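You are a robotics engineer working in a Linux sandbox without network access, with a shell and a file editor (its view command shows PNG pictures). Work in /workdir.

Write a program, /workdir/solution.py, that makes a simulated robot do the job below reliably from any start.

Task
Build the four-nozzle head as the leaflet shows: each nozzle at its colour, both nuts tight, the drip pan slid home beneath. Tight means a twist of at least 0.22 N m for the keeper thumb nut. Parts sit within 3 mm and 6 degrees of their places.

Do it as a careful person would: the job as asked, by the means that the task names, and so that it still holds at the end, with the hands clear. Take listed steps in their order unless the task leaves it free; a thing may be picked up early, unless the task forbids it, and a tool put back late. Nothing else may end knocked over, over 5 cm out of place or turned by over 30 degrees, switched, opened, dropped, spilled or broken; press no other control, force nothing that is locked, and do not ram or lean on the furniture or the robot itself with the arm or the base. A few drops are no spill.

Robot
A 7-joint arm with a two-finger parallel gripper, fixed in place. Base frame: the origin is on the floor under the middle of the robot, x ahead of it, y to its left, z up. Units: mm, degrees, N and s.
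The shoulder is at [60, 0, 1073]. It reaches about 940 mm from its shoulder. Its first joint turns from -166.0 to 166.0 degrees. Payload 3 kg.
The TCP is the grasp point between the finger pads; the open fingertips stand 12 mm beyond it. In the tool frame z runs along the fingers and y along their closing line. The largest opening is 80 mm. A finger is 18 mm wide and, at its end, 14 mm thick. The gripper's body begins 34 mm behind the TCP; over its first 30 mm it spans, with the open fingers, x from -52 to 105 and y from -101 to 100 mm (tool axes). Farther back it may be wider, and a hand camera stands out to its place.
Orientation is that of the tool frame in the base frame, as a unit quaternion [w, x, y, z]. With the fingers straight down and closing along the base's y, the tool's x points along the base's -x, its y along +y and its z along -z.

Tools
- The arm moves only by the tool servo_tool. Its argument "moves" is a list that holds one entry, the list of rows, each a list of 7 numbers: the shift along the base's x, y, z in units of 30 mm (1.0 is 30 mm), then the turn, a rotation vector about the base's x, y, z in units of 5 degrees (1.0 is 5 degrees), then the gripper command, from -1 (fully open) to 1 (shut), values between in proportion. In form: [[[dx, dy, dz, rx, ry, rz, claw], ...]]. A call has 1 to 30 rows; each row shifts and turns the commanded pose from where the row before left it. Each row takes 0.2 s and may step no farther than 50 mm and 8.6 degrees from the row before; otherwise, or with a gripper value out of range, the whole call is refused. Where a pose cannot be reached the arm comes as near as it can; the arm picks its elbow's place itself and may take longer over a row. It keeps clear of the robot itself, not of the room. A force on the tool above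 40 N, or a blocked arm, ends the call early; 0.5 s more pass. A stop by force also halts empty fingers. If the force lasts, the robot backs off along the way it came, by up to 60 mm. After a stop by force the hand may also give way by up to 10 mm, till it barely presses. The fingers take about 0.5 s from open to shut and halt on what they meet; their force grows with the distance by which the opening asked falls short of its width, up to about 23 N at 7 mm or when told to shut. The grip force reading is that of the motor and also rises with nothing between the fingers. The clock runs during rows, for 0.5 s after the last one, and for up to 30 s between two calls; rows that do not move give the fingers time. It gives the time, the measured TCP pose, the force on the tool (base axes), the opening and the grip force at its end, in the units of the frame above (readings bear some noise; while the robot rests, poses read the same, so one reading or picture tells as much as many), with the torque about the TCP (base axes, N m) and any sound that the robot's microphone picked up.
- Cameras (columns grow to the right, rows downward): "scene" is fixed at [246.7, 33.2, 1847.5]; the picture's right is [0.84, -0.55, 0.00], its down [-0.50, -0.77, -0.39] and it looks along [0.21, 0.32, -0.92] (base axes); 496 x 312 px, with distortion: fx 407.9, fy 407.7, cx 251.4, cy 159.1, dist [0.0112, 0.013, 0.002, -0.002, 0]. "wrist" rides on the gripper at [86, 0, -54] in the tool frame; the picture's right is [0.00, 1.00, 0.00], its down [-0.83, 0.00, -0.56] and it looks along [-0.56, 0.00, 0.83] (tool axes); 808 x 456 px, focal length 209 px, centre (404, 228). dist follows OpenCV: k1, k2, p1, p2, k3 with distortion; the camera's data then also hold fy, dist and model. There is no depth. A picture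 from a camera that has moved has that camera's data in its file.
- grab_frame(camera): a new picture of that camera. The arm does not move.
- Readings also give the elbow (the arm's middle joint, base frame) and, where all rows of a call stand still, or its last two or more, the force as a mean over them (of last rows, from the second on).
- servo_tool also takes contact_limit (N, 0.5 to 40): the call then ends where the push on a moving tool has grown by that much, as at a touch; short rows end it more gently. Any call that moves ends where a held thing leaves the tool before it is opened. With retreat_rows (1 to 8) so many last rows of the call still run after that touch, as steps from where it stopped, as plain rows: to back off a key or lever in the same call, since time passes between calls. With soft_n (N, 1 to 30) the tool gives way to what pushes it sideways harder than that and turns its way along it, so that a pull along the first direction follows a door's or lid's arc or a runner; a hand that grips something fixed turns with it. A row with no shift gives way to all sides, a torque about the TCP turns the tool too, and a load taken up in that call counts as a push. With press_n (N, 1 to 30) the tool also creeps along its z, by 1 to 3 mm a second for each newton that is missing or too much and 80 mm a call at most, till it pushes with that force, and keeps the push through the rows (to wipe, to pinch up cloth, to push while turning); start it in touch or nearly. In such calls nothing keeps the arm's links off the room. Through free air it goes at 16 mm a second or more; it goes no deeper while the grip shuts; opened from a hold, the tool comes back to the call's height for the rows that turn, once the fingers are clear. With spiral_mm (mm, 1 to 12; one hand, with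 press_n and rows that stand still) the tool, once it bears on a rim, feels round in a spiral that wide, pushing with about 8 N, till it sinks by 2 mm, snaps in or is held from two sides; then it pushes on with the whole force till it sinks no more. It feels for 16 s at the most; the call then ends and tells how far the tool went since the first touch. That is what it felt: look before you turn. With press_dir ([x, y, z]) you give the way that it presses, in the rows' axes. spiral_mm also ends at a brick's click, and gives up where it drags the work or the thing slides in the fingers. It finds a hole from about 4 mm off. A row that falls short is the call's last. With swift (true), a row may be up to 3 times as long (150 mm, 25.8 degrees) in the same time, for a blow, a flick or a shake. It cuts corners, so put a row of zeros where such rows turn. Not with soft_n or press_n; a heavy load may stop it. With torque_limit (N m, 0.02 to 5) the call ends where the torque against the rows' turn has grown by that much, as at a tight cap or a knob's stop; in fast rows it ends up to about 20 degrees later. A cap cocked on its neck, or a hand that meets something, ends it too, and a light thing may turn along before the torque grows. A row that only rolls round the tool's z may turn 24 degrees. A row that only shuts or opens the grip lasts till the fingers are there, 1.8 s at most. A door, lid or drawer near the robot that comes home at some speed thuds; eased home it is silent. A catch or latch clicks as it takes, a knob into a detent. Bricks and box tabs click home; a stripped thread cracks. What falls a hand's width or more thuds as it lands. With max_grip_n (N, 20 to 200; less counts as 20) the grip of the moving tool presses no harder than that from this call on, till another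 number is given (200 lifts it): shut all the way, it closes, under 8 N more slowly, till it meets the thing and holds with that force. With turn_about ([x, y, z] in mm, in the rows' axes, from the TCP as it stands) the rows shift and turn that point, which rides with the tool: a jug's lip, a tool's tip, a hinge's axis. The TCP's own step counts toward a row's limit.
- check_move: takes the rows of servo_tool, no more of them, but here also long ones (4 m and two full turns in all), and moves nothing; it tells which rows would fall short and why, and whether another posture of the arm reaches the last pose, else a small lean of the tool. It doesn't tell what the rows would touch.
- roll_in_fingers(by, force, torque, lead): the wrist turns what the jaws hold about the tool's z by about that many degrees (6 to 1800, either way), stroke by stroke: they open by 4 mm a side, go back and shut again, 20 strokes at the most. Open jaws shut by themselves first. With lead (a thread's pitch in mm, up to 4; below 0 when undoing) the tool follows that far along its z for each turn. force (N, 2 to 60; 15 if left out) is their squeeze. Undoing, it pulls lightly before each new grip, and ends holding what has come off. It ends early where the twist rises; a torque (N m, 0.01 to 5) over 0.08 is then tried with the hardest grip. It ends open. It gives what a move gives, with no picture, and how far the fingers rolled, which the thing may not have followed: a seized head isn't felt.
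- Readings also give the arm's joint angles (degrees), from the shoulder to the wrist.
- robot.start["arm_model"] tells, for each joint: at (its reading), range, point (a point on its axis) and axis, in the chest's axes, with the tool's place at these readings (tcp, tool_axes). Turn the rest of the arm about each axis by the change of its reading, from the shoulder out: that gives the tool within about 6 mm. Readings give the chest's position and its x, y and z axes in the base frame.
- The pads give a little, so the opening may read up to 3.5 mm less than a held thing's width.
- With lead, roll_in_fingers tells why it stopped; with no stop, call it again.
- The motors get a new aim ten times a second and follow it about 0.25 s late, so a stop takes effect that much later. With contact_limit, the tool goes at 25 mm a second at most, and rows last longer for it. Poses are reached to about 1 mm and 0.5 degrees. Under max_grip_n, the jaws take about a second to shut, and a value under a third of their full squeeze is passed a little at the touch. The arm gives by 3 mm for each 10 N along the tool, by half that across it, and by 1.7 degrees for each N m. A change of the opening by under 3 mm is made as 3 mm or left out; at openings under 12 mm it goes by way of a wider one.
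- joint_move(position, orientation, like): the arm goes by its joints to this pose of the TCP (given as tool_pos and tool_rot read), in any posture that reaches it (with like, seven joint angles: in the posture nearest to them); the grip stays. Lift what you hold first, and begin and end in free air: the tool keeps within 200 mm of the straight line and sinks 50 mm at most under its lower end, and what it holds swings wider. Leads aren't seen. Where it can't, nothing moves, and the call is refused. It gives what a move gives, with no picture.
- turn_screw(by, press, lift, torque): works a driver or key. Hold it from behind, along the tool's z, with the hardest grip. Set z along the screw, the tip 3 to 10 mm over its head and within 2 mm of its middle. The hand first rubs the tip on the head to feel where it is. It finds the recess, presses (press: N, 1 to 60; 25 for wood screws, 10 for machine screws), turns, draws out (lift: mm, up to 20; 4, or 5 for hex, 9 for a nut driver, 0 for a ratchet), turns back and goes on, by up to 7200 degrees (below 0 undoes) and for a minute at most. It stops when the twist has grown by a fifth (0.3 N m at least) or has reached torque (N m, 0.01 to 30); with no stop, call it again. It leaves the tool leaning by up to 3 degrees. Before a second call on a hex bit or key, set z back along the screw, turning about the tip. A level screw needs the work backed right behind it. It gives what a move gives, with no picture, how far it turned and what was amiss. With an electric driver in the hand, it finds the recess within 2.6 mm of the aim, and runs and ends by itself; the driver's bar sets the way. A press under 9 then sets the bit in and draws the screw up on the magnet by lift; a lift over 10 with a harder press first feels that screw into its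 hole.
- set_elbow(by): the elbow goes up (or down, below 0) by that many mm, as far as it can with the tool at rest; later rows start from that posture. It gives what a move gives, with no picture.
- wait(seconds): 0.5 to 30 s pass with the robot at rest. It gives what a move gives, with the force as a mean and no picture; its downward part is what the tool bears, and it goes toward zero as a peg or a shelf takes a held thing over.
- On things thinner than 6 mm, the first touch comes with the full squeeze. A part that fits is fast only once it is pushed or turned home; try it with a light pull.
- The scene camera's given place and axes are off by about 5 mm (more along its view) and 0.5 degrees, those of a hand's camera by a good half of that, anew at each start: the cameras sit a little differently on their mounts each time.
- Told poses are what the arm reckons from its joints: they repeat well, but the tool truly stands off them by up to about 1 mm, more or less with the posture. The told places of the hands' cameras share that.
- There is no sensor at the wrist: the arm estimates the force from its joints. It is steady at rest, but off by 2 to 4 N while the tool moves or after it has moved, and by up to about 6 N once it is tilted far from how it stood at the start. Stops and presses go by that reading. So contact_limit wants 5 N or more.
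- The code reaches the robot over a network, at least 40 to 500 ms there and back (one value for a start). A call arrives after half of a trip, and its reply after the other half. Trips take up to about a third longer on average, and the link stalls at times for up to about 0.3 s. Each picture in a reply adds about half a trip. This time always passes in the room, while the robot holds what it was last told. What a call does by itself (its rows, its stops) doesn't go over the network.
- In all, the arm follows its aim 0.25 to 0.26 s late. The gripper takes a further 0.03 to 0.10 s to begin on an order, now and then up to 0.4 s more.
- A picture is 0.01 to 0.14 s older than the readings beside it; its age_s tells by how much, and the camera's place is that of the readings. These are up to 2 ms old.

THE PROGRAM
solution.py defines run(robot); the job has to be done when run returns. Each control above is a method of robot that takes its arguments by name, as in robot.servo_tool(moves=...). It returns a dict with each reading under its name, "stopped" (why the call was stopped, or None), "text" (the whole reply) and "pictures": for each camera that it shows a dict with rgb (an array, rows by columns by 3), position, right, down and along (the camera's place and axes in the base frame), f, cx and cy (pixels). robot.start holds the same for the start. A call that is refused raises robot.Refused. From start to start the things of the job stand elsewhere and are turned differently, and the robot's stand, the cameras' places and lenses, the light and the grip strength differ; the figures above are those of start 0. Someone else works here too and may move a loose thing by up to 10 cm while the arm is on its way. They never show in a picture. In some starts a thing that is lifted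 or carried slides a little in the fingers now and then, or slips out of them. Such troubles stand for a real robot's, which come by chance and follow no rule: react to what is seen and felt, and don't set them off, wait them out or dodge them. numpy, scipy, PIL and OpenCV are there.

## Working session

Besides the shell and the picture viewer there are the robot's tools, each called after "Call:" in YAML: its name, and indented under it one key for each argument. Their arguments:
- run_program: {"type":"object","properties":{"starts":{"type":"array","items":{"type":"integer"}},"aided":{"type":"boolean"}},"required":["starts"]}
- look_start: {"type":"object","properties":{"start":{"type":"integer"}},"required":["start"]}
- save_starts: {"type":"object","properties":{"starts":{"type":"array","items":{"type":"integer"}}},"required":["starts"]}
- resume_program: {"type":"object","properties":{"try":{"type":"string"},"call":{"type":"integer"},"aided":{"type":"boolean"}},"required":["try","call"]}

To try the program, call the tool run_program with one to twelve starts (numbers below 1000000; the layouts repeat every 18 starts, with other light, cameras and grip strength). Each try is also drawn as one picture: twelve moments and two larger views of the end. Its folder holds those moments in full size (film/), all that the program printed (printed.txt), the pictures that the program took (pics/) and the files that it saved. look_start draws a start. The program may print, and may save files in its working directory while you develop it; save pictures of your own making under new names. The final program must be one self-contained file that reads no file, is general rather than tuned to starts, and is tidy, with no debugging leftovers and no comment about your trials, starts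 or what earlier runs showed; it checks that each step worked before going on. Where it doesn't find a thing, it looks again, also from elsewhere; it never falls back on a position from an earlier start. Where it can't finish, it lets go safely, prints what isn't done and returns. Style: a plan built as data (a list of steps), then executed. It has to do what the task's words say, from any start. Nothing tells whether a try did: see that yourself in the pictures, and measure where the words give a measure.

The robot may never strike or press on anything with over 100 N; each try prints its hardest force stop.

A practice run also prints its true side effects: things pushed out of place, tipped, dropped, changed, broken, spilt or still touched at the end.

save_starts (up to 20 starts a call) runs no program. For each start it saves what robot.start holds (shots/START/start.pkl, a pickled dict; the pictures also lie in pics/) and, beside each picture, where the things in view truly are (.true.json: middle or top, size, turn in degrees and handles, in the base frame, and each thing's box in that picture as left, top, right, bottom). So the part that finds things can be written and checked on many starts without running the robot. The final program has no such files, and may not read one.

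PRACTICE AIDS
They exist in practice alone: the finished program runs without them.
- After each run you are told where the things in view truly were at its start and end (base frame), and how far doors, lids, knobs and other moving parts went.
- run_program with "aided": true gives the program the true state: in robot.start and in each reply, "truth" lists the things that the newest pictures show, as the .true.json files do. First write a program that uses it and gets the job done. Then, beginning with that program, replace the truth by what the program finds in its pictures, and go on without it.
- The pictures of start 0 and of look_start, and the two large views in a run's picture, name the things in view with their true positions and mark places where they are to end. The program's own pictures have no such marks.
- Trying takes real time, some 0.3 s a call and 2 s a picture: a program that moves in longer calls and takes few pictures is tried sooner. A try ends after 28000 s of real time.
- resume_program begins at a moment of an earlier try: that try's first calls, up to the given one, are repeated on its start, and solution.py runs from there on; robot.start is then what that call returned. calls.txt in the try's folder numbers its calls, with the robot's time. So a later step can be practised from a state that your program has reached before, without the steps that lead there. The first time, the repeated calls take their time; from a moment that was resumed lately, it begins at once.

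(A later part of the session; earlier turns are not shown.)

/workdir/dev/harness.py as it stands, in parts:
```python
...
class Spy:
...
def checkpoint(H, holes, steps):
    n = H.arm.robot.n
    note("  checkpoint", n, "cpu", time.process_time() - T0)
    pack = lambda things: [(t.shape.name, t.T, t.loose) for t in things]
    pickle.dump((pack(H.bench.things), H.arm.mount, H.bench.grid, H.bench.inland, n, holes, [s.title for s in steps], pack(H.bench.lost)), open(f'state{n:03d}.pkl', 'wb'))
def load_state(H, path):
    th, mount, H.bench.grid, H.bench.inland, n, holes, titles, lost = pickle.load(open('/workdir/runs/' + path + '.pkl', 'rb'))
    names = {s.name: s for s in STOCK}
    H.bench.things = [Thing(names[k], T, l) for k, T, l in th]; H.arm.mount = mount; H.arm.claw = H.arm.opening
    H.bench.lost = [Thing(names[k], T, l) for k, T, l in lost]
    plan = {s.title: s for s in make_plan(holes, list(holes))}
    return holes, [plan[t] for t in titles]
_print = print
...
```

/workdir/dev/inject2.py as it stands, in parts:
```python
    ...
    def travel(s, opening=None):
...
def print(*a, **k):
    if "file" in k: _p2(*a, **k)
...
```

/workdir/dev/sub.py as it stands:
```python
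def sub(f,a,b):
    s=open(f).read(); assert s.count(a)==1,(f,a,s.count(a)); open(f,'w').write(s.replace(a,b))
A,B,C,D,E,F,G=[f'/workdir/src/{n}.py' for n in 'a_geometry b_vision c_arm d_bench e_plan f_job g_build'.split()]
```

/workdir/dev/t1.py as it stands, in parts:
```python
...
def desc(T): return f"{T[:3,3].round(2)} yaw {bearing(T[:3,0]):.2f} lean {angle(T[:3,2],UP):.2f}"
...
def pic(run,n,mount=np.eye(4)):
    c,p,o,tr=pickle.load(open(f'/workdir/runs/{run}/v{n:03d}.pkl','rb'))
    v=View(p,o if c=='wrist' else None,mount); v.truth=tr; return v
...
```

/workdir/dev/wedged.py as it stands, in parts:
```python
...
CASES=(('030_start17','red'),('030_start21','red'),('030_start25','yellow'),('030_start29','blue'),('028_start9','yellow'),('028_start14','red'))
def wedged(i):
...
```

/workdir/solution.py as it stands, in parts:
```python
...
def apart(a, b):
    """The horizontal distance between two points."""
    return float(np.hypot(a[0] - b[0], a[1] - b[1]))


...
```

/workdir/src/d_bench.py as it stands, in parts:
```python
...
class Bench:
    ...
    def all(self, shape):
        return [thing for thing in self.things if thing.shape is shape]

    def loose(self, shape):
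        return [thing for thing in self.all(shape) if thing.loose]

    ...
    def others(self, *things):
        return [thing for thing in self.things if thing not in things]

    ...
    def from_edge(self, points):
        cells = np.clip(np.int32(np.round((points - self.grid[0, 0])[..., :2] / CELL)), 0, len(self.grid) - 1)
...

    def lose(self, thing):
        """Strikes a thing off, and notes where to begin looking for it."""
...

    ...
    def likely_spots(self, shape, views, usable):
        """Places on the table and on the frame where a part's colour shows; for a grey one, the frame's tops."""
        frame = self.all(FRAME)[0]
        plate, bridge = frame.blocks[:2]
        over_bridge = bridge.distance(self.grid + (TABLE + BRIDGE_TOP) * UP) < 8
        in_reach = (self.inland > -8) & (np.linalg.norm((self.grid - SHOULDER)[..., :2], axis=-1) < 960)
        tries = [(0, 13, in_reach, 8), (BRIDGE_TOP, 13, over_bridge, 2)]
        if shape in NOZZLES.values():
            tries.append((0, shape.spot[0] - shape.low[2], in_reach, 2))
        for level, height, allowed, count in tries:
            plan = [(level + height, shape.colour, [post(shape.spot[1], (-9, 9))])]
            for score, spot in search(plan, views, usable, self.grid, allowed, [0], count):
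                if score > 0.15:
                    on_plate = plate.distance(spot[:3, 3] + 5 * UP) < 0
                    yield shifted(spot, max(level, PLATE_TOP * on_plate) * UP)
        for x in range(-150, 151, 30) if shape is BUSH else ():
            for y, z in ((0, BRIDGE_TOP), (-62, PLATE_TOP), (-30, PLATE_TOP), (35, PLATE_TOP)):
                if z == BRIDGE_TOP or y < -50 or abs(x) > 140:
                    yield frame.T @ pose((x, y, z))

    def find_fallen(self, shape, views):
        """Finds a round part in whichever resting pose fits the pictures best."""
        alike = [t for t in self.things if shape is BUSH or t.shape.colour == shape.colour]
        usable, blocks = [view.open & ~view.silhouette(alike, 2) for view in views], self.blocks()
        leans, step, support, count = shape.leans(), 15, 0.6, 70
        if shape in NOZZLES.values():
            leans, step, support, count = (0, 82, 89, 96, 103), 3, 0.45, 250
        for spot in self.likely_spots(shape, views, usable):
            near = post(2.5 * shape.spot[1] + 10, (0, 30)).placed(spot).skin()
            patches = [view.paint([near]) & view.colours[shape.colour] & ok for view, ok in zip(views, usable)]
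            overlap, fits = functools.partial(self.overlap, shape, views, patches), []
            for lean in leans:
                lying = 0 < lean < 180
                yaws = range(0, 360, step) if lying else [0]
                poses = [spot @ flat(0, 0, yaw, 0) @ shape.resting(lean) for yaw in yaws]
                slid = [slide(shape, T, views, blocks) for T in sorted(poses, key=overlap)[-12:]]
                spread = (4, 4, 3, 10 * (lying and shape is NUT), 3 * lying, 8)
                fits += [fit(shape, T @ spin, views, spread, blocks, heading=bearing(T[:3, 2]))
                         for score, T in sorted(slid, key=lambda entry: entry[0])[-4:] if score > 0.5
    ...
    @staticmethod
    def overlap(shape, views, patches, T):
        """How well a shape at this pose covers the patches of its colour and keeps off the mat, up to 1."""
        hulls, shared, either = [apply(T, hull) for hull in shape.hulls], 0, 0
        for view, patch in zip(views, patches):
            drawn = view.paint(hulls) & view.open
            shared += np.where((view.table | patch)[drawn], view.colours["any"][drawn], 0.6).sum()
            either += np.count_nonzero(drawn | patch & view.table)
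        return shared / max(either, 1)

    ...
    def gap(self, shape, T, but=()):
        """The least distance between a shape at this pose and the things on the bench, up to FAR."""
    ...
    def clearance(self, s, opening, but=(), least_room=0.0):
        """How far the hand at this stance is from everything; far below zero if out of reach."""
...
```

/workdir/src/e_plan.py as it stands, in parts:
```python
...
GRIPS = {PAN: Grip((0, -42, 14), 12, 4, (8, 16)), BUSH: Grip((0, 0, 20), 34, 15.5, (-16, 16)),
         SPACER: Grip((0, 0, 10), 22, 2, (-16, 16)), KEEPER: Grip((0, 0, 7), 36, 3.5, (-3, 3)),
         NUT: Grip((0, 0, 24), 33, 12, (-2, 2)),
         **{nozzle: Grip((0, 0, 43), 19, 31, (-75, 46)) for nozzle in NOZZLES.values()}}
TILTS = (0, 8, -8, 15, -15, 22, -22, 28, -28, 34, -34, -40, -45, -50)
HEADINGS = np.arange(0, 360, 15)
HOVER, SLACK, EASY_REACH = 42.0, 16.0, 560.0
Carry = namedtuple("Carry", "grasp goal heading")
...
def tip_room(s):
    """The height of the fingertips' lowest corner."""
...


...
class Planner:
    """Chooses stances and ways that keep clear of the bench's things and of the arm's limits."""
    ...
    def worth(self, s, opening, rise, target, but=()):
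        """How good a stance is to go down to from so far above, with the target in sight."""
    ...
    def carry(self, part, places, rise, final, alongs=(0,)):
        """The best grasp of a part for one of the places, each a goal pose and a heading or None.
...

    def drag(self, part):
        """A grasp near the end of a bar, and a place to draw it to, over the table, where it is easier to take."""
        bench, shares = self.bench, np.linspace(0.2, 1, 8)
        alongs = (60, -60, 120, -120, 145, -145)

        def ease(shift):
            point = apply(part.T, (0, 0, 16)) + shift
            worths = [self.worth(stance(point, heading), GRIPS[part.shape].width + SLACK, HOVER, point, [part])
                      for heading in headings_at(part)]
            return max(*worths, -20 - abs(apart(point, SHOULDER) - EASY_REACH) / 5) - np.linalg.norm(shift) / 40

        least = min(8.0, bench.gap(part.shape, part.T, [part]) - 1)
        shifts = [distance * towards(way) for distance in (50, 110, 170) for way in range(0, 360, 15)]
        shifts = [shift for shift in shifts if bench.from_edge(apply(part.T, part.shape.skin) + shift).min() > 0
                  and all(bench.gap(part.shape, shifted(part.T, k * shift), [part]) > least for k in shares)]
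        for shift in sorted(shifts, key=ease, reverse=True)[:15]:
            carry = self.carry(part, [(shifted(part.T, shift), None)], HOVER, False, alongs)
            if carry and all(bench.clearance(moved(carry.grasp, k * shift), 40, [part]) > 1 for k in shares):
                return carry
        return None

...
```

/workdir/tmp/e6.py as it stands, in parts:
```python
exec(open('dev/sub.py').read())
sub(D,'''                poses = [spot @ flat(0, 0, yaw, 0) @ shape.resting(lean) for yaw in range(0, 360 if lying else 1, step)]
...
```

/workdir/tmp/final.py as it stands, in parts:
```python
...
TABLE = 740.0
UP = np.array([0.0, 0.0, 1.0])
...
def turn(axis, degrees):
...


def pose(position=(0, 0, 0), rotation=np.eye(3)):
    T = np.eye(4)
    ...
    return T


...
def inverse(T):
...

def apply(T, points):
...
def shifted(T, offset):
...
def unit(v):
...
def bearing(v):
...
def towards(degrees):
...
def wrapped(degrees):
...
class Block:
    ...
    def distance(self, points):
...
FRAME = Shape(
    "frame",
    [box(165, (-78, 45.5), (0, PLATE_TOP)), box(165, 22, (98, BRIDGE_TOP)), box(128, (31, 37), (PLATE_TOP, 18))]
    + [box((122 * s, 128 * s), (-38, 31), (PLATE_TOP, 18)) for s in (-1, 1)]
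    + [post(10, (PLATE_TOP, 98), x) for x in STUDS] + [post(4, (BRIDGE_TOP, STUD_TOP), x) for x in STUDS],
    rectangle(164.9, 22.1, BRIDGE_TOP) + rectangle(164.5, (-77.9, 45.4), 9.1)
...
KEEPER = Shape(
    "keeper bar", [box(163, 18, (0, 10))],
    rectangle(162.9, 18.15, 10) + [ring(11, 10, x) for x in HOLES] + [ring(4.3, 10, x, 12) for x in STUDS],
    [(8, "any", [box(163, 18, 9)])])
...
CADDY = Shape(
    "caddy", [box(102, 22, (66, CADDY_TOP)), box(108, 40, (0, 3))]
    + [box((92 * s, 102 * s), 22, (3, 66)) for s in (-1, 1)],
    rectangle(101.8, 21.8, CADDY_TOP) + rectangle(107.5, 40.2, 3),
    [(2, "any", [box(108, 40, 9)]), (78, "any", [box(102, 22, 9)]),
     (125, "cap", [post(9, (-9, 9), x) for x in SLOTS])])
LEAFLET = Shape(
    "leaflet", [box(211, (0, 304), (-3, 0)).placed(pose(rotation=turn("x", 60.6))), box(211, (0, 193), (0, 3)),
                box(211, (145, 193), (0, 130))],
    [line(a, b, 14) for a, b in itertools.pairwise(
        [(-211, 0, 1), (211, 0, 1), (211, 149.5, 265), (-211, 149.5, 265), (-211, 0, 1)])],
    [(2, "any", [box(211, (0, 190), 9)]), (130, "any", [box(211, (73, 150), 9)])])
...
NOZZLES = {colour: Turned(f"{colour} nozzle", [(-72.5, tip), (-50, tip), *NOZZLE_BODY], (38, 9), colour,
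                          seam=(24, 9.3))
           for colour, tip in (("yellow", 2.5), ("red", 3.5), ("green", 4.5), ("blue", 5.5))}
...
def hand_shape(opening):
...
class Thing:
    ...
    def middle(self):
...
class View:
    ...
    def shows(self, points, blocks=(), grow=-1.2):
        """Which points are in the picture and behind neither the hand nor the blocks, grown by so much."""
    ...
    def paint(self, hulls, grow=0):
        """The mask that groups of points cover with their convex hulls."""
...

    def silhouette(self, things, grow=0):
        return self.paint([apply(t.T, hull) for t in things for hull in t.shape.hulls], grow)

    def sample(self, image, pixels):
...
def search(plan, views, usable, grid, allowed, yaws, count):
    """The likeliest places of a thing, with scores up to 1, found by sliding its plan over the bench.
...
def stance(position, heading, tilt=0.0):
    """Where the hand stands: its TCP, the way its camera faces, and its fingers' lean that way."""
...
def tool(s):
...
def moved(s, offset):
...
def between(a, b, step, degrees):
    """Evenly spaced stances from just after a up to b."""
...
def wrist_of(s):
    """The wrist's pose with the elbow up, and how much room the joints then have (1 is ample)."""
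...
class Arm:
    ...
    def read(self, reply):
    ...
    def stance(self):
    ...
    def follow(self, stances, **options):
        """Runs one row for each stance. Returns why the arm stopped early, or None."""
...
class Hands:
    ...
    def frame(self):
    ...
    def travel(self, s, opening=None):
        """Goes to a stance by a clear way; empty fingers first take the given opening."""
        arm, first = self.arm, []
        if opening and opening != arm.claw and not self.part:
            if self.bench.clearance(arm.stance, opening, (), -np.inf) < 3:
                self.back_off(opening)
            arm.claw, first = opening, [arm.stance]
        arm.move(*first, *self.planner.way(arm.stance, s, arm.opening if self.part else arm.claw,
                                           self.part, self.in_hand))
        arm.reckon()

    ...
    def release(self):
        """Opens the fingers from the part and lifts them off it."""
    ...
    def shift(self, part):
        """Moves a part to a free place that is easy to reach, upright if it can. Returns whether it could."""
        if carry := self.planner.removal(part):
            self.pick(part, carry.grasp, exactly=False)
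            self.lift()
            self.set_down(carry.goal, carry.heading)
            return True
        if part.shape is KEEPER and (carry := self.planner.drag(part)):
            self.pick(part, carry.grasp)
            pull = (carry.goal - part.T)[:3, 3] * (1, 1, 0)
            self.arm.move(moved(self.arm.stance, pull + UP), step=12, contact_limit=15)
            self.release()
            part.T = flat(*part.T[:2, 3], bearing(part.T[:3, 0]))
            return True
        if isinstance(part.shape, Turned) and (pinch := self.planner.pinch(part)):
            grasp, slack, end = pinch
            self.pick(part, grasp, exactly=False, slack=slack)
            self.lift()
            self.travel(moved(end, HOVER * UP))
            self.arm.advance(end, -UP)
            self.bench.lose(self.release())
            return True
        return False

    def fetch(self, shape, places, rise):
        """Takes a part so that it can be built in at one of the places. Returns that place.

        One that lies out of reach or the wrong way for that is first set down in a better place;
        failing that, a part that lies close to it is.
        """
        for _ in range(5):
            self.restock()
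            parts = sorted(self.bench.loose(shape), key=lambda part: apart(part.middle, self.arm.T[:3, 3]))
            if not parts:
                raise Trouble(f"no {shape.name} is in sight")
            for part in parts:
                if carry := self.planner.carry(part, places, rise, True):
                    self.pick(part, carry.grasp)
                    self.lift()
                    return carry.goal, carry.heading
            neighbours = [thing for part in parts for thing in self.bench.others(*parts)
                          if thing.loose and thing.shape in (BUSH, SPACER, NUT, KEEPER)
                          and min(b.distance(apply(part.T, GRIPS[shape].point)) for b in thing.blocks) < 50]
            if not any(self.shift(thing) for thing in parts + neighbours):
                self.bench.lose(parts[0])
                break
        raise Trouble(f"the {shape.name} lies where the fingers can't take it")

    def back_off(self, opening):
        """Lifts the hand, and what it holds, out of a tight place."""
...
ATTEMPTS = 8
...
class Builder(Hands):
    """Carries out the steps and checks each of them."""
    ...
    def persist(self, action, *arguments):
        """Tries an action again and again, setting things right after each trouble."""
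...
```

```bash
cd /workdir && cat > tmp/e7.py <<'EOF'
exec(open('dev/sub.py').read())
sub(B,'''    def silhouette(self, things, grow=0):
        return self.paint([apply(t.T, hull) for t in things for hull in t.shape.hulls], grow)
''','''    def silhouette(self, things, grow=0, above=0.0):
        """The mask that things cover with what stands higher than a level."""
        hulls = [apply(thing.T, hull) for thing in things for hull in thing.shape.hulls]
        return self.paint([np.maximum(h, (-np.inf, -np.inf, above)) for h in hulls if h[:, 2].max() > above], grow)
''')
sub(D,'''            for score, spot in search(plan, views, usable, self.grid, allowed, [0], count):
''','''            unhidden = [ok & ~view.silhouette(self.things, 0, TABLE + level + height + 15)
                        for view, ok in zip(views, usable)]
            for score, spot in search(plan, views, unhidden, self.grid, allowed, [0], count):
''')
sub(D,'''        leans, step, support, count = shape.leans(), 15, 0.6, 70
''','''        bare = [view.table & ~view.silhouette(self.things) for view in views]
        leans, step, support, count = shape.leans(), 15, 0.6, 70
''')
sub(D,'''functools.partial(self.overlap, shape, views, patches), []''','''functools.partial(self.overlap, shape, views, patches, bare), []''')
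sub(D,'''    def overlap(shape, views, patches, T):
        """How well a shape at this pose covers the patches of its colour and keeps off the mat, up to 1."""
''','''    def overlap(shape, views, patches, bare, T):
        """How well a shape at this pose covers the patches of its colour and keeps off the mat, up to 1.

        Only where the table should be bare does it tell much that no mat shows.
        """
''')
sub(D,'''        for view, patch in zip(views, patches):
''','''        for view, patch, table in zip(views, patches, bare):
''')
sub(D,'''np.where((view.table | patch)[drawn], view.colours["any"][drawn], 0.6).sum()
            either += np.count_nonzero(drawn | patch & view.table)''','''np.where((table | patch)[drawn], 1.0, 0.65) @ view.colours["any"][drawn]
            either += np.count_nonzero(drawn | patch & table)''')
sub(E,'''    def drag(self, part):
        """A grasp near the end of a bar, and a place to draw it to, over the table, where it is easier to take."""
        bench, shares = self.bench, np.linspace(0.2, 1, 8)
        alongs = (60, -60, 120, -120, 145, -145)
''','''    def slides(self, part, distances):
        """The level shifts that keep a part on the table and bring it no nearer to anything on the way."""
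        bench, outline = self.bench, apply(part.T, part.shape.skin)
        least = min(8.0, bench.gap(part.shape, part.T, [part]) - 1)
        shifts = [distance * towards(way) for distance in distances for way in HEADINGS]
        return [shift for shift in shifts if bench.from_edge(outline + shift).min() > 0
                and all(bench.gap(part.shape, shifted(part.T, k * shift), [part]) > least for k in SHARES)]

    def sweep(self, part):
        """Two stances between which the shut fingers push a round part into the open; None if there are none."""
        bench = self.bench
        walls = [block for shape in (FRAME, CADDY, LEAFLET) for thing in bench.all(shape) for block in thing.blocks]

        def room(shift):
            return min(bench.from_edge(part.middle + shift),
                       *(wall.distance(part.middle + shift + 70 * UP) for wall in walls))

        alongs = (5, 35, -30) if part.shape in NOZZLES.values() else part.shape.middle[2:]
        shifts = [shift for shift in self.slides(part, (45, 90)) if room(shift) > room(0) + 12]
        for shift, along, back in itertools.product(sorted(shifts, key=room, reverse=True), alongs, (26, 40, 95)):
            point, way = apply(part.T, (0, 0, along)), unit(shift)
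            for tilt, turned in itertools.product((0, 20, -20, 34, -45), (0, 180, 90, -90)):
                start = stance(point - back * way, bearing(way) + turned, tilt)
                start[2] += part.footing + 4 - tip_room(start)
                ahead = (apply(part.T, part.shape.skin) - start[:3])[:, :2] @ turn("z", bearing(way))[:2, :2]
                stroke = shift + (ahead[np.abs(ahead[:, 1]) < 12, 0].min(initial=back) - 9) * way
                if (self.worth(start, 0, HOVER, point) > -np.inf and
                        all(bench.clearance(moved(start, k * stroke), 0, [part]) > 1 for k in SHARES)):
                    note("sweep", part.shape.name, along, back, room(0), room(shift), start, stroke)
                    return start, moved(start, stroke)
        return None

    def drag(self, part):
        """A grasp near the end of a bar, and a place to draw it to, over the table, where it is easier to take."""
        alongs = (60, -60, 120, -120, 145, -145)
''')
sub(E,'''        least = min(8.0, bench.gap(part.shape, part.T, [part]) - 1)
        shifts = [distance * towards(way) for distance in (50, 110, 170) for way in range(0, 360, 15)]
        shifts = [shift for shift in shifts if bench.from_edge(apply(part.T, part.shape.skin) + shift).min() > 0
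                  and all(bench.gap(part.shape, shifted(part.T, k * shift), [part]) > least for k in shares)]
        for shift in sorted(shifts, key=ease, reverse=True)[:15]:
''','''        for shift in sorted(self.slides(part, (50, 110, 170)), key=ease, reverse=True)[:15]:
''')
sub(E,'''all(bench.clearance(moved(carry.grasp, k * shift), 40, [part]) > 1 for k in shares)''','''all(self.bench.clearance(moved(carry.grasp, k * shift), 40, [part]) > 1 for k in SHARES)''')
sub(E,'''HEADINGS = np.arange(0, 360, 15)
''','''HEADINGS, SHARES = np.arange(0, 360, 15), np.linspace(0.125, 1, 8)
''')
sub(F,'''            self.bench.lose(self.release())
            return True
        return False
''','''            self.bench.lose(self.release())
            return True
        if isinstance(part.shape, Turned) and (sweep := self.planner.sweep(part)):
            start, end = sweep
            self.travel(moved(start, HOVER * UP), 0.0)
            self.bench.lose(part)
            if not self.arm.follow(between(self.arm.stance, start, 8, 5), contact_limit=10):
                self.arm.follow(between(start, end, 8, 5), contact_limit=12)
            self.back_off(0.0)
            return True
        return False
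''')
sub(F,'''        if opening and opening != arm.claw and not self.part:''','''        if opening not in (None, arm.claw) and not self.part:''')
sub(F,'''                          and min(b.distance(apply(part.T, GRIPS[shape].point)) for b in thing.blocks) < 50]''','''                          and min(b.distance(apply(part.T, GRIPS[shape].point)) for b in thing.blocks) < 70]''')
EOF
python tmp/e7.py; cat > tmp/p9.py <<'EOF'
import sys; __name__='lib'
exec(open('dev/wedged.py').read())
def note(*a): print('  ',*[desc(x) if isinstance(x,np.ndarray) and x.shape==(4,4) else (round(float(x),2) if isinstance(x,np.floating) else x) for x in a]) if a[0]!='#' else None
if sys.argv[1]=='0':
  b,part,m,pics=wedged(1); run='030_start21'; b.things.remove(part); shape=part.shape
  for k in range(0,21,3):
    print(k); b.find_fallen(shape,[pic(run,n,m) for n in pics[k:k+3]]); b.things=[t for t in b.things if t.shape is not shape]
else:
  for i in range(6):
    b,part,m,pics=wedged(i); P=Planner(b); t0=time.process_time(); F=bearing(b.all(FRAME)[0].T[:3,0])
    print(CASES[i],'frame yaw',round(F)); r=P.sweep(part)
    if not r:
        print('   none; without keeper:'); b.things=b.others(*b.all(KEEPER)); r=P.sweep(part)
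    if r: print('   way in frame',round(wrapped(bearing(r[1]-r[0])-F)),'axis',round(wrapped(bearing(part.T[:3,2])-F)))
    print('   cpu',round(time.process_time()-t0))
EOF
export OMP_NUM_THREADS=1; (python tmp/p9.py 0 > tmp/w0.txt 2>&1 & python tmp/p9.py 1 > tmp/w1.txt 2>&1; wait); cat tmp/w0.txt tmp/w1.txt | cut -c1-170
```

```text
0
   fallen red nozzle 0.0 [318.76 573.67 753.27] yaw 42.10 lean 93.57 0.6725838264299803 507 [0.81] 0.86
3
   fallen red nozzle 0.0 [318.5  572.9  754.19] yaw 43.66 lean 95.15 0.645933014354067 418 [0.8] 0.81
6
   fallen red nozzle 0.0 [318.81 573.66 752.92] yaw 43.06 lean 96.12 0.6227758007117438 562 [0.85] 0.9
9
   fallen red nozzle 0.0 [319.31 572.79 752.92] yaw 44.06 lean 96.33 0.5791433891992551 537 [0.83] 0.85
12
15
   fallen red nozzle 0.0 [318.09 573.78 753.2 ] yaw 42.88 lean 95.90 0.6735395189003437 582 [0.86] 0.88
18
   fallen red nozzle 0.0 [319.51 572.98 752.42] yaw 43.54 lean 96.00 0.6544401544401545 518 [0.85] 0.87
('030_start17', 'red') frame yaw -45
   sweep red nozzle 5 95 28.06 55.42 [238.04 544.63 758.35 225.   -20.  ] [-70.  70.   0.]
   way in frame 180 axis -173
   cpu 7
('030_start21', 'red') frame yaw -45
   sweep red nozzle -30 40 58.55 94.74 [348.84 555.46 758.98 195.    34.  ] [-15.75  58.79   0.  ]
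   way in frame 150 axis -87
   cpu 13
('030_start25', 'yellow') frame yaw -90
   none; without keeper:
   cpu 26
('030_start29', 'blue') frame yaw -90
   none; without keeper:
   sweep blue nozzle 5 26 43.51 88.37 [443.97 371.41 758.35 195.   -20.  ] [-45.6  -12.22   0.  ]
   way in frame -75 axis 1
   cpu 5
('028_start9', 'yellow') frame yaw -90
   sweep yellow nozzle -30 26 35.92 80.83 [754.72 283.24 758.35 180.   -20.  ] [-53.84   0.     0.  ]
   way in frame -90 axis 21
   cpu 1
('028_start14', 'red') frame yaw -45
   none; without keeper:
   cpu 51
```

```bash
cd /workdir && cat > tmp/e8.py <<'EOF'
exec(open('dev/sub.py').read())
sub(E,'''        shifts = [shift for shift in self.slides(part, (45, 90)) if room(shift) > room(0) + 12]
        for shift, along, back in itertools.product(sorted(shifts, key=room, reverse=True), alongs, (26, 40, 95)):
            point, way = apply(part.T, (0, 0, along)), unit(shift)
            for tilt, turned in itertools.product((0, 20, -20, 34, -45), (0, 180, 90, -90)):
                start = stance(point - back * way, bearing(way) + turned, tilt)
                start[2] += part.footing + 4 - tip_room(start)
                ahead = (apply(part.T, part.shape.skin) - start[:3])[:, :2] @ turn("z", bearing(way))[:2, :2]
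                stroke = shift + (ahead[np.abs(ahead[:, 1]) < 12, 0].min(initial=back) - 9) * way
''','''        shifts = [shift for shift in self.slides(part, (45, 90)) if room(shift) > room(0) + 12]
        shifts.sort(key=room, reverse=True)
        for back, shift, along in itertools.product((30, 23, 40, 95), shifts, alongs):
            point, way = apply(part.T, (0, 0, along)), unit(shift)
            stroke = shift + min(back - 18, 20) * way
            for tilt, turned in itertools.product((0, 20, -20, 34, -34, -46), (0, 180, 90, -90)):
                start = stance(point - back * way, bearing(way) + turned, tilt)
                start[2] += part.footing + 4 - tip_room(start)
''')
EOF
python tmp/e8.py; python tmp/p9.py 1 | cut -c1-150; cat >> dev/harness.py <<'EOF'
def resume_lost(robot, path, at):
    H = Builder(Spy(robot)); holes, steps = load_state(H, path); step = steps[0]
    part = H.bench.loose(step.shape)[0]; part.T = H.frame.T @ pose(at); H.bench.lose(part)
    note("STEP", step.title); checkpoint(H, holes, steps)
    global ATTEMPTS; ATTEMPTS = 3
    H.persist(H.carry_out, step); _print("Done:", step.title)
EOF
for x in "030_start17 red" "030_start21 red" "030_start25 yellow" "030_start29 blue" "028_start9 yellow"; do set -- $x; awk "/STEP put the $2/,/RESULT/" runs/$1/log.txt | awk -v r=$1 '/checkpoint/{c=$2} /^INJECT/{i=$0} /test drop/{f=1} f&&/^  #/{n++; if(n==2){print r,c,$1,i; exit}}'; done; head -3 runs/030_start17/calls.txt | cut -c1-100
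```

```text
('030_start17', 'red') frame yaw -45
   sweep red nozzle 35 40 28.06 49.96 [137.   668.77 758.35  15.    20.  ] [ 16.82 -62.79   0.  ]
   way in frame -30 axis -173
   cpu 10
('030_start21', 'red') frame yaw -45
   sweep red nozzle -30 40 58.55 94.74 [348.84 555.46 758.98  15.   -34.  ] [-16.82  62.79   0.  ]
   way in frame 150 axis -87
   cpu 15
('030_start25', 'yellow') frame yaw -90
   none; without keeper:
   cpu 35
('030_start29', 'blue') frame yaw -90
   none; without keeper:
   sweep blue nozzle 35 30 43.51 88.37 [448.35 342.45 758.35 195.   -20.  ] [-55.06 -14.75   0.  ]
   way in frame -75 axis 1
   cpu 5
('028_start9', 'yellow') frame yaw -90
   sweep yellow nozzle -30 30 35.92 80.83 [758.72 283.24 758.35 180.   -20.  ] [-57.   0.   0.]
   way in frame -90 axis 21
   cpu 0
('028_start14', 'red') frame yaw -45
   sweep red nozzle 35 95 12.82 46.7 [177.68 491.52 758.35  30.    20.  ] [56.29 32.5   0.  ]
   way in frame 75 axis -154
   cpu 31
030_start17 316 #328 INJECT red nozzle at [-232.  -81.  209.] row 1 of 13
030_start21 407 #418 INJECT red nozzle at [-164.  -10.  309.] row 5 of 14
030_start25 345 #357 INJECT yellow nozzle at [-115.  -18.  249.] row 3 of 9
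030_start29 214 #225 INJECT blue nozzle at [-228.  -31.  242.] row 1 of 17
028_start9 233 #244 INJECT yellow nozzle at [-196.   39.  211.] row 1 of 10
1 0.1 s grab_frame
2 0.9 s servo_tool
3 3.8 s servo_tool
```

```bash
cd /workdir && cat > tmp/p10.py <<'EOF'
import sys; __name__='lib'
exec(open('dev/wedged.py').read())
b,part,m,pics=wedged(2); P=Planner(b); fr=b.all(FRAME)[0].T; iF=inverse(fr); F=bearing(fr[:3,0])
print('gap',b.gap(part.shape,part.T,[part]),'footing',part.footing,[(round(np.linalg.norm(s)),round(wrapped(bearing(s)-F))) for s in P.slides(part,(45,90))])
print([(t.shape.name,apply(iF,t.middle).round()) for t in b.things if t.loose])
way=-fr[:3,1]
for along in (5,35):
  for back in (23,30,40):
    for tilt in (-20,-34,-46):
        point=apply(part.T,(0,0,along)); s=stance(point-back*way,bearing(way),tilt); s[2]+=part.footing+4-tip_room(s)
        print(along,back,tilt,[min(((round(b.gap(hand_shape(0),tool(moved(s,h*UP)),b.others(t))),t.shape.name[:5]) for t in b.things)) for h in (0,14,28,42)],round(wrist_of(s)[1],1))
EOF
python tmp/p10.py | sed 's/array//g'
```

```text
gap 0.5441672222406826 footing 750.0 [(45, 150), (45, 165), (45, -180), (45, -165), (45, -150), (45, -135), (45, -120), (45, -105), (45, -90), (45, -75), (45, -60), (45, -45), (45, -30), (45, -15), (45, 0), (45, 15), (45, 30), (90, 165), (90, -180), (90, -165), (90, -75), (90, -60), (90, -45), (90, -30), (90, -15), (90, 0)]
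[('keeper bar', ([-489.,  -81.,    6.])), ('caddy', ([-277., -111.,   41.])), ('red nozzle', ([-347.,  -84.,   72.])), ('blue nozzle', ([-300., -102.,   72.])), ('spacer', ([  84., -135.,    8.])), ('spacer', ([327., -59.,   8.])), ('thumb nut', ([330., 146.,  13.])), ('thumb nut', ([438.,  35.,  13.])), ('yellow nozzle', ([-114.,  -69.,   26.]))]
5 23 -20 [(-9, 'guide'), (0, 'guide'), (12, 'yello'), (16, 'frame')] 1.0
5 23 -34 [(-1, 'caddy'), (6, 'caddy'), (13, 'caddy'), (21, 'caddy')] -0.1
5 23 -46 [(-10, 'caddy'), (-7, 'caddy'), (2, 'caddy'), (10, 'caddy')] -1.0
5 30 -20 [(-5, 'guide'), (2, 'guide'), (7, 'frame'), (9, 'frame')] 1.0
5 30 -34 [(0, 'drip '), (9, 'drip '), (18, 'caddy'), (18, 'frame')] -0.1
5 30 -46 [(-7, 'caddy'), (-3, 'caddy'), (5, 'caddy'), (15, 'caddy')] -0.9
5 40 -20 [(-7, 'drip '), (-3, 'frame'), (-1, 'frame'), (0, 'frame')] 1.1
5 40 -34 [(-6, 'drip '), (4, 'drip '), (8, 'frame'), (9, 'frame')] -0.0
5 40 -46 [(-7, 'drip '), (2, 'drip '), (12, 'caddy'), (15, 'frame')] -0.9
35 23 -20 [(-6, 'guide'), (0, 'guide'), (13, 'guide'), (18, 'frame')] 0.9
35 23 -34 [(0, 'guide'), (11, 'yello'), (20, 'caddy'), (27, 'frame')] -0.2
35 23 -46 [(1, 'yello'), (2, 'caddy'), (7, 'caddy'), (17, 'caddy')] -1.1
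35 30 -20 [(-4, 'frame'), (2, 'guide'), (9, 'frame'), (11, 'frame')] 0.9
35 30 -34 [(0, 'guide'), (10, 'drip '), (20, 'frame'), (20, 'frame')] -0.1
35 30 -46 [(2, 'caddy'), (2, 'caddy'), (11, 'caddy'), (21, 'caddy')] -1.0
35 40 -20 [(-6, 'drip '), (-2, 'frame'), (1, 'frame'), (1, 'frame')] 1.0
35 40 -34 [(-5, 'drip '), (5, 'drip '), (10, 'frame'), (11, 'frame')] -0.1
35 40 -46 [(-6, 'drip '), (4, 'drip '), (15, 'drip '), (17, 'frame')] -1.0
```

```bash
cd /workdir && sed -i 's/itertools.product((30, 23, 40, 95), shifts, alongs)/itertools.product((30, 23, 40, 72, 97), shifts, alongs)/' src/e_plan.py && cat > dev/mklost.sh <<'EOF'
# builds one program that resumes whichever wedged case it is started in
cd /workdir; cat src/*.py dev/harness.py > solution.py
python - >> solution.py <<'EOF2'
import re
T={}
for run,cp,n,at in (('030_start17',316,328,(-232,-81,100)),('030_start21',407,418,(-164,-10,100)),('030_start25',345,357,(-115,-18,100)),('030_start29',214,225,(-228,-31,100)),('028_start9',233,244,(-196,39,100))):
    l=[x for x in open(f'/workdir/runs/{run}/log.txt') if x.startswith(f'  #{n} ')][0]
    T[tuple(eval(re.search(r'\[.*?\]',l).group(0)))]=(f'{run}/state{cp:03d}',at)
print('CASES =',T)
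print('def run(robot):\n    resume_lost(robot, *CASES[min(CASES, key=lambda p: apart(p, robot.start["tool_pos"]))])')
EOF2
python -m py_compile solution.py
EOF
sh dev/mklost.sh; tail -3 solution.py | cut -c1-200
```

```text
CASES = {(210.5, 608.9, 974.2): ('030_start17/state316', (-232, -81, 100)), (272.8, 504.8, 1073.7): ('030_start21/state407', (-164, -10, 100)), (642.5, 164.1, 1013.4): ('030_start25/state345', (-115, 
def run(robot):
    resume_lost(robot, *CASES[min(CASES, key=lambda p: apart(p, robot.start["tool_pos"]))])
```

Call:
resume_program:
  try: "030_start17"
  call: 328
  aided: true

```text
start 17: the program ran to its end; ended at 770 s after 153 calls; force stops 0; side effects: none; picture: runs/031_start17/film.png
truly, at the start (base frame, mm): drip pan middle [496.0, 197.0, 751.0], turned 142.0 degrees; guide bush middle [622.0, 467.0, 752.0], turned -53.0 degrees; yellow trial nozzle middle [195.0, 685.0, 812.0], turned -63.0 degrees; guide bush middle [290.0, 424.0, 752.0], turned 36.0 degrees; red trial nozzle middle [149.0, 774.0, 812.0], turned -63.0 degrees; guide bush middle [633.0, 353.0, 752.0], turned -61.0 degrees; green trial nozzle middle [218.0, 641.0, 812.0], turned -63.0 degrees; guide bush middle [558.0, 323.0, 752.0], turned -10.0 degrees; blue trial nozzle middle [172.0, 729.0, 812.0], turned -63.0 degrees; keeper bar middle [121.0, 559.0, 745.0], turned -40.0 degrees; orange spacer middle [734.0, 156.0, 748.0], turned 39.0 degrees; orange spacer middle [647.0, 86.0, 748.0], turned 38.0 degrees; keeper thumb nut middle [781.0, 450.0, 752.0], turned -17.0 degrees; keeper thumb nut middle [763.0, 325.0, 752.0], turned -143.0 degrees; nozzle caddy middle [183.0, 707.0, 780.0], turned -63.0 degrees
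truly, at the end (base frame, mm): drip pan middle [419.0, 490.0, 761.0], turned -45.0 degrees; guide bush middle [410.0, 523.0, 848.0], turned 142.0 degrees; yellow trial nozzle middle [368.0, 566.0, 852.0], turned -81.0 degrees; guide bush middle [452.0, 480.0, 848.0], turned 67.0 degrees; red trial nozzle middle [410.0, 523.0, 852.0], turned 83.0 degrees; guide bush middle [495.0, 439.0, 848.0], turned 81.0 degrees; green trial nozzle middle [452.0, 480.0, 852.0], turned -94.0 degrees; guide bush middle [368.0, 566.0, 848.0], turned -43.0 degrees; blue trial nozzle middle [495.0, 438.0, 852.0], turned -99.0 degrees; keeper bar middle [121.0, 558.0, 745.0], turned -40.0 degrees; orange spacer middle [734.0, 156.0, 748.0], turned 39.0 degrees; orange spacer middle [647.0, 86.0, 748.0], turned 38.0 degrees; keeper thumb nut middle [781.0, 450.0, 752.0], turned -17.0 degrees; keeper thumb nut middle [767.0, 330.0, 752.0], turned -143.0 degrees; leaflet middle [614.0, 722.0, 873.0], turned -43.0 degrees; nozzle caddy middle [183.0, 707.0, 780.0], turned -63.0 degrees
Trouble: the red nozzle lies where the fingers can't take it
Done: put the red nozzle in at its mark
```

Call:
resume_program:
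  try: "030_start29"
  call: 225
  aided: true

```text
start 29: the program ran to its end; ended at 573 s after 58 calls; force stops 0; side effects: none; picture: runs/032_start29/film.png
truly, at the start (base frame, mm): drip pan middle [369.0, -289.0, 751.0], turned -96.0 degrees; guide bush middle [595.0, 162.0, 752.0], turned -81.0 degrees; yellow trial nozzle middle [485.0, 386.0, 812.0], turned -72.0 degrees; guide bush middle [634.0, -122.0, 752.0], turned 47.0 degrees; red trial nozzle middle [454.0, 481.0, 812.0], turned -72.0 degrees; guide bush middle [654.0, -14.0, 752.0], turned 88.0 degrees; green trial nozzle middle [500.0, 338.0, 812.0], turned -72.0 degrees; guide bush middle [567.0, -405.0, 752.0], turned -136.0 degrees; blue trial nozzle middle [470.0, 433.0, 812.0], turned -72.0 degrees; keeper bar middle [340.0, 280.0, 745.0], turned -101.0 degrees; orange spacer middle [539.0, -288.0, 748.0], turned -34.0 degrees; orange spacer middle [341.0, 5.0, 748.0], turned -167.0 degrees; keeper thumb nut middle [483.0, -292.0, 752.0], turned 175.0 degrees; keeper thumb nut middle [697.0, -320.0, 752.0], turned 17.0 degrees
truly, at the end (base frame, mm): drip pan middle [493.0, 100.0, 761.0], turned -90.0 degrees; guide bush middle [509.0, 11.0, 848.0], turned 75.0 degrees; yellow trial nozzle middle [510.0, 190.0, 852.0], turned -115.0 degrees; guide bush middle [510.0, 190.0, 848.0], turned 59.0 degrees; red trial nozzle middle [455.0, 481.0, 812.0], turned -72.0 degrees; guide bush middle [510.0, 130.0, 848.0], turned 96.0 degrees; green trial nozzle middle [510.0, 70.0, 852.0], turned 138.0 degrees; guide bush middle [510.0, 70.0, 848.0], turned -100.0 degrees; blue trial nozzle middle [510.0, 10.0, 852.0], turned -129.0 degrees; keeper bar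 middle [340.0, 280.0, 745.0], turned -101.0 degrees; orange spacer middle [341.0, 5.0, 748.0], turned -167.0 degrees; leaflet middle [836.0, 105.0, 873.0], turned -100.0 degrees; nozzle caddy middle [478.0, 410.0, 780.0], turned -72.0 degrees
Done: put the blue nozzle in at its mark
```

Call:
resume_program:
  try: "028_start9"
  call: 244
  aided: true

```text
start 9: the program ran to its end; ended at 508 s after 58 calls; force stops 0; side effects: none; picture: runs/033_start9/film.png
truly, at the start (base frame, mm): drip pan middle [516.0, -244.0, 751.0], turned -94.0 degrees; guide bush middle [818.0, 26.0, 752.0], turned 107.0 degrees; yellow trial nozzle middle [798.0, 328.0, 812.0], turned -91.0 degrees; guide bush middle [498.0, -4.0, 752.0], turned 37.0 degrees; red trial nozzle middle [799.0, 428.0, 812.0], turned -91.0 degrees; guide bush middle [690.0, -220.0, 752.0], turned 64.0 degrees; green trial nozzle middle [797.0, 278.0, 812.0], turned -91.0 degrees; guide bush middle [702.0, -394.0, 752.0], turned -93.0 degrees; blue trial nozzle middle [798.0, 378.0, 812.0], turned -91.0 degrees; keeper bar middle [582.0, 220.0, 745.0], turned -123.0 degrees; orange spacer middle [625.0, -221.0, 748.0], turned -143.0 degrees; orange spacer middle [599.0, -495.0, 748.0], turned 34.0 degrees; keeper thumb nut middle [798.0, -210.0, 752.0], turned 168.0 degrees; keeper thumb nut middle [730.0, -333.0, 752.0], turned -65.0 degrees
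truly, at the end (base frame, mm): drip pan middle [693.0, 0.0, 761.0], turned -90.0 degrees; guide bush middle [710.0, -90.0, 848.0], turned -177.0 degrees; yellow trial nozzle middle [710.0, 89.0, 852.0], turned 30.0 degrees; guide bush middle [710.0, 90.0, 848.0], turned 39.0 degrees; guide bush middle [710.0, 30.0, 848.0], turned 23.0 degrees; green trial nozzle middle [710.0, -30.0, 852.0], turned -127.0 degrees; guide bush middle [710.0, -31.0, 848.0], turned -61.0 degrees; keeper bar middle [582.0, 220.0, 745.0], turned -123.0 degrees; orange spacer middle [625.0, -221.0, 748.0], turned -143.0 degrees; orange spacer middle [599.0, -495.0, 748.0], turned 34.0 degrees; keeper thumb nut middle [798.0, -210.0, 752.0], turned 168.0 degrees; keeper thumb nut middle [730.0, -333.0, 752.0], turned -65.0 degrees; nozzle caddy middle [798.0, 353.0, 780.0], turned -91.0 degrees; leaflet middle [1006.0, -118.0, 873.0], turned -91.0 degrees
Done: put the yellow nozzle in at its mark
```

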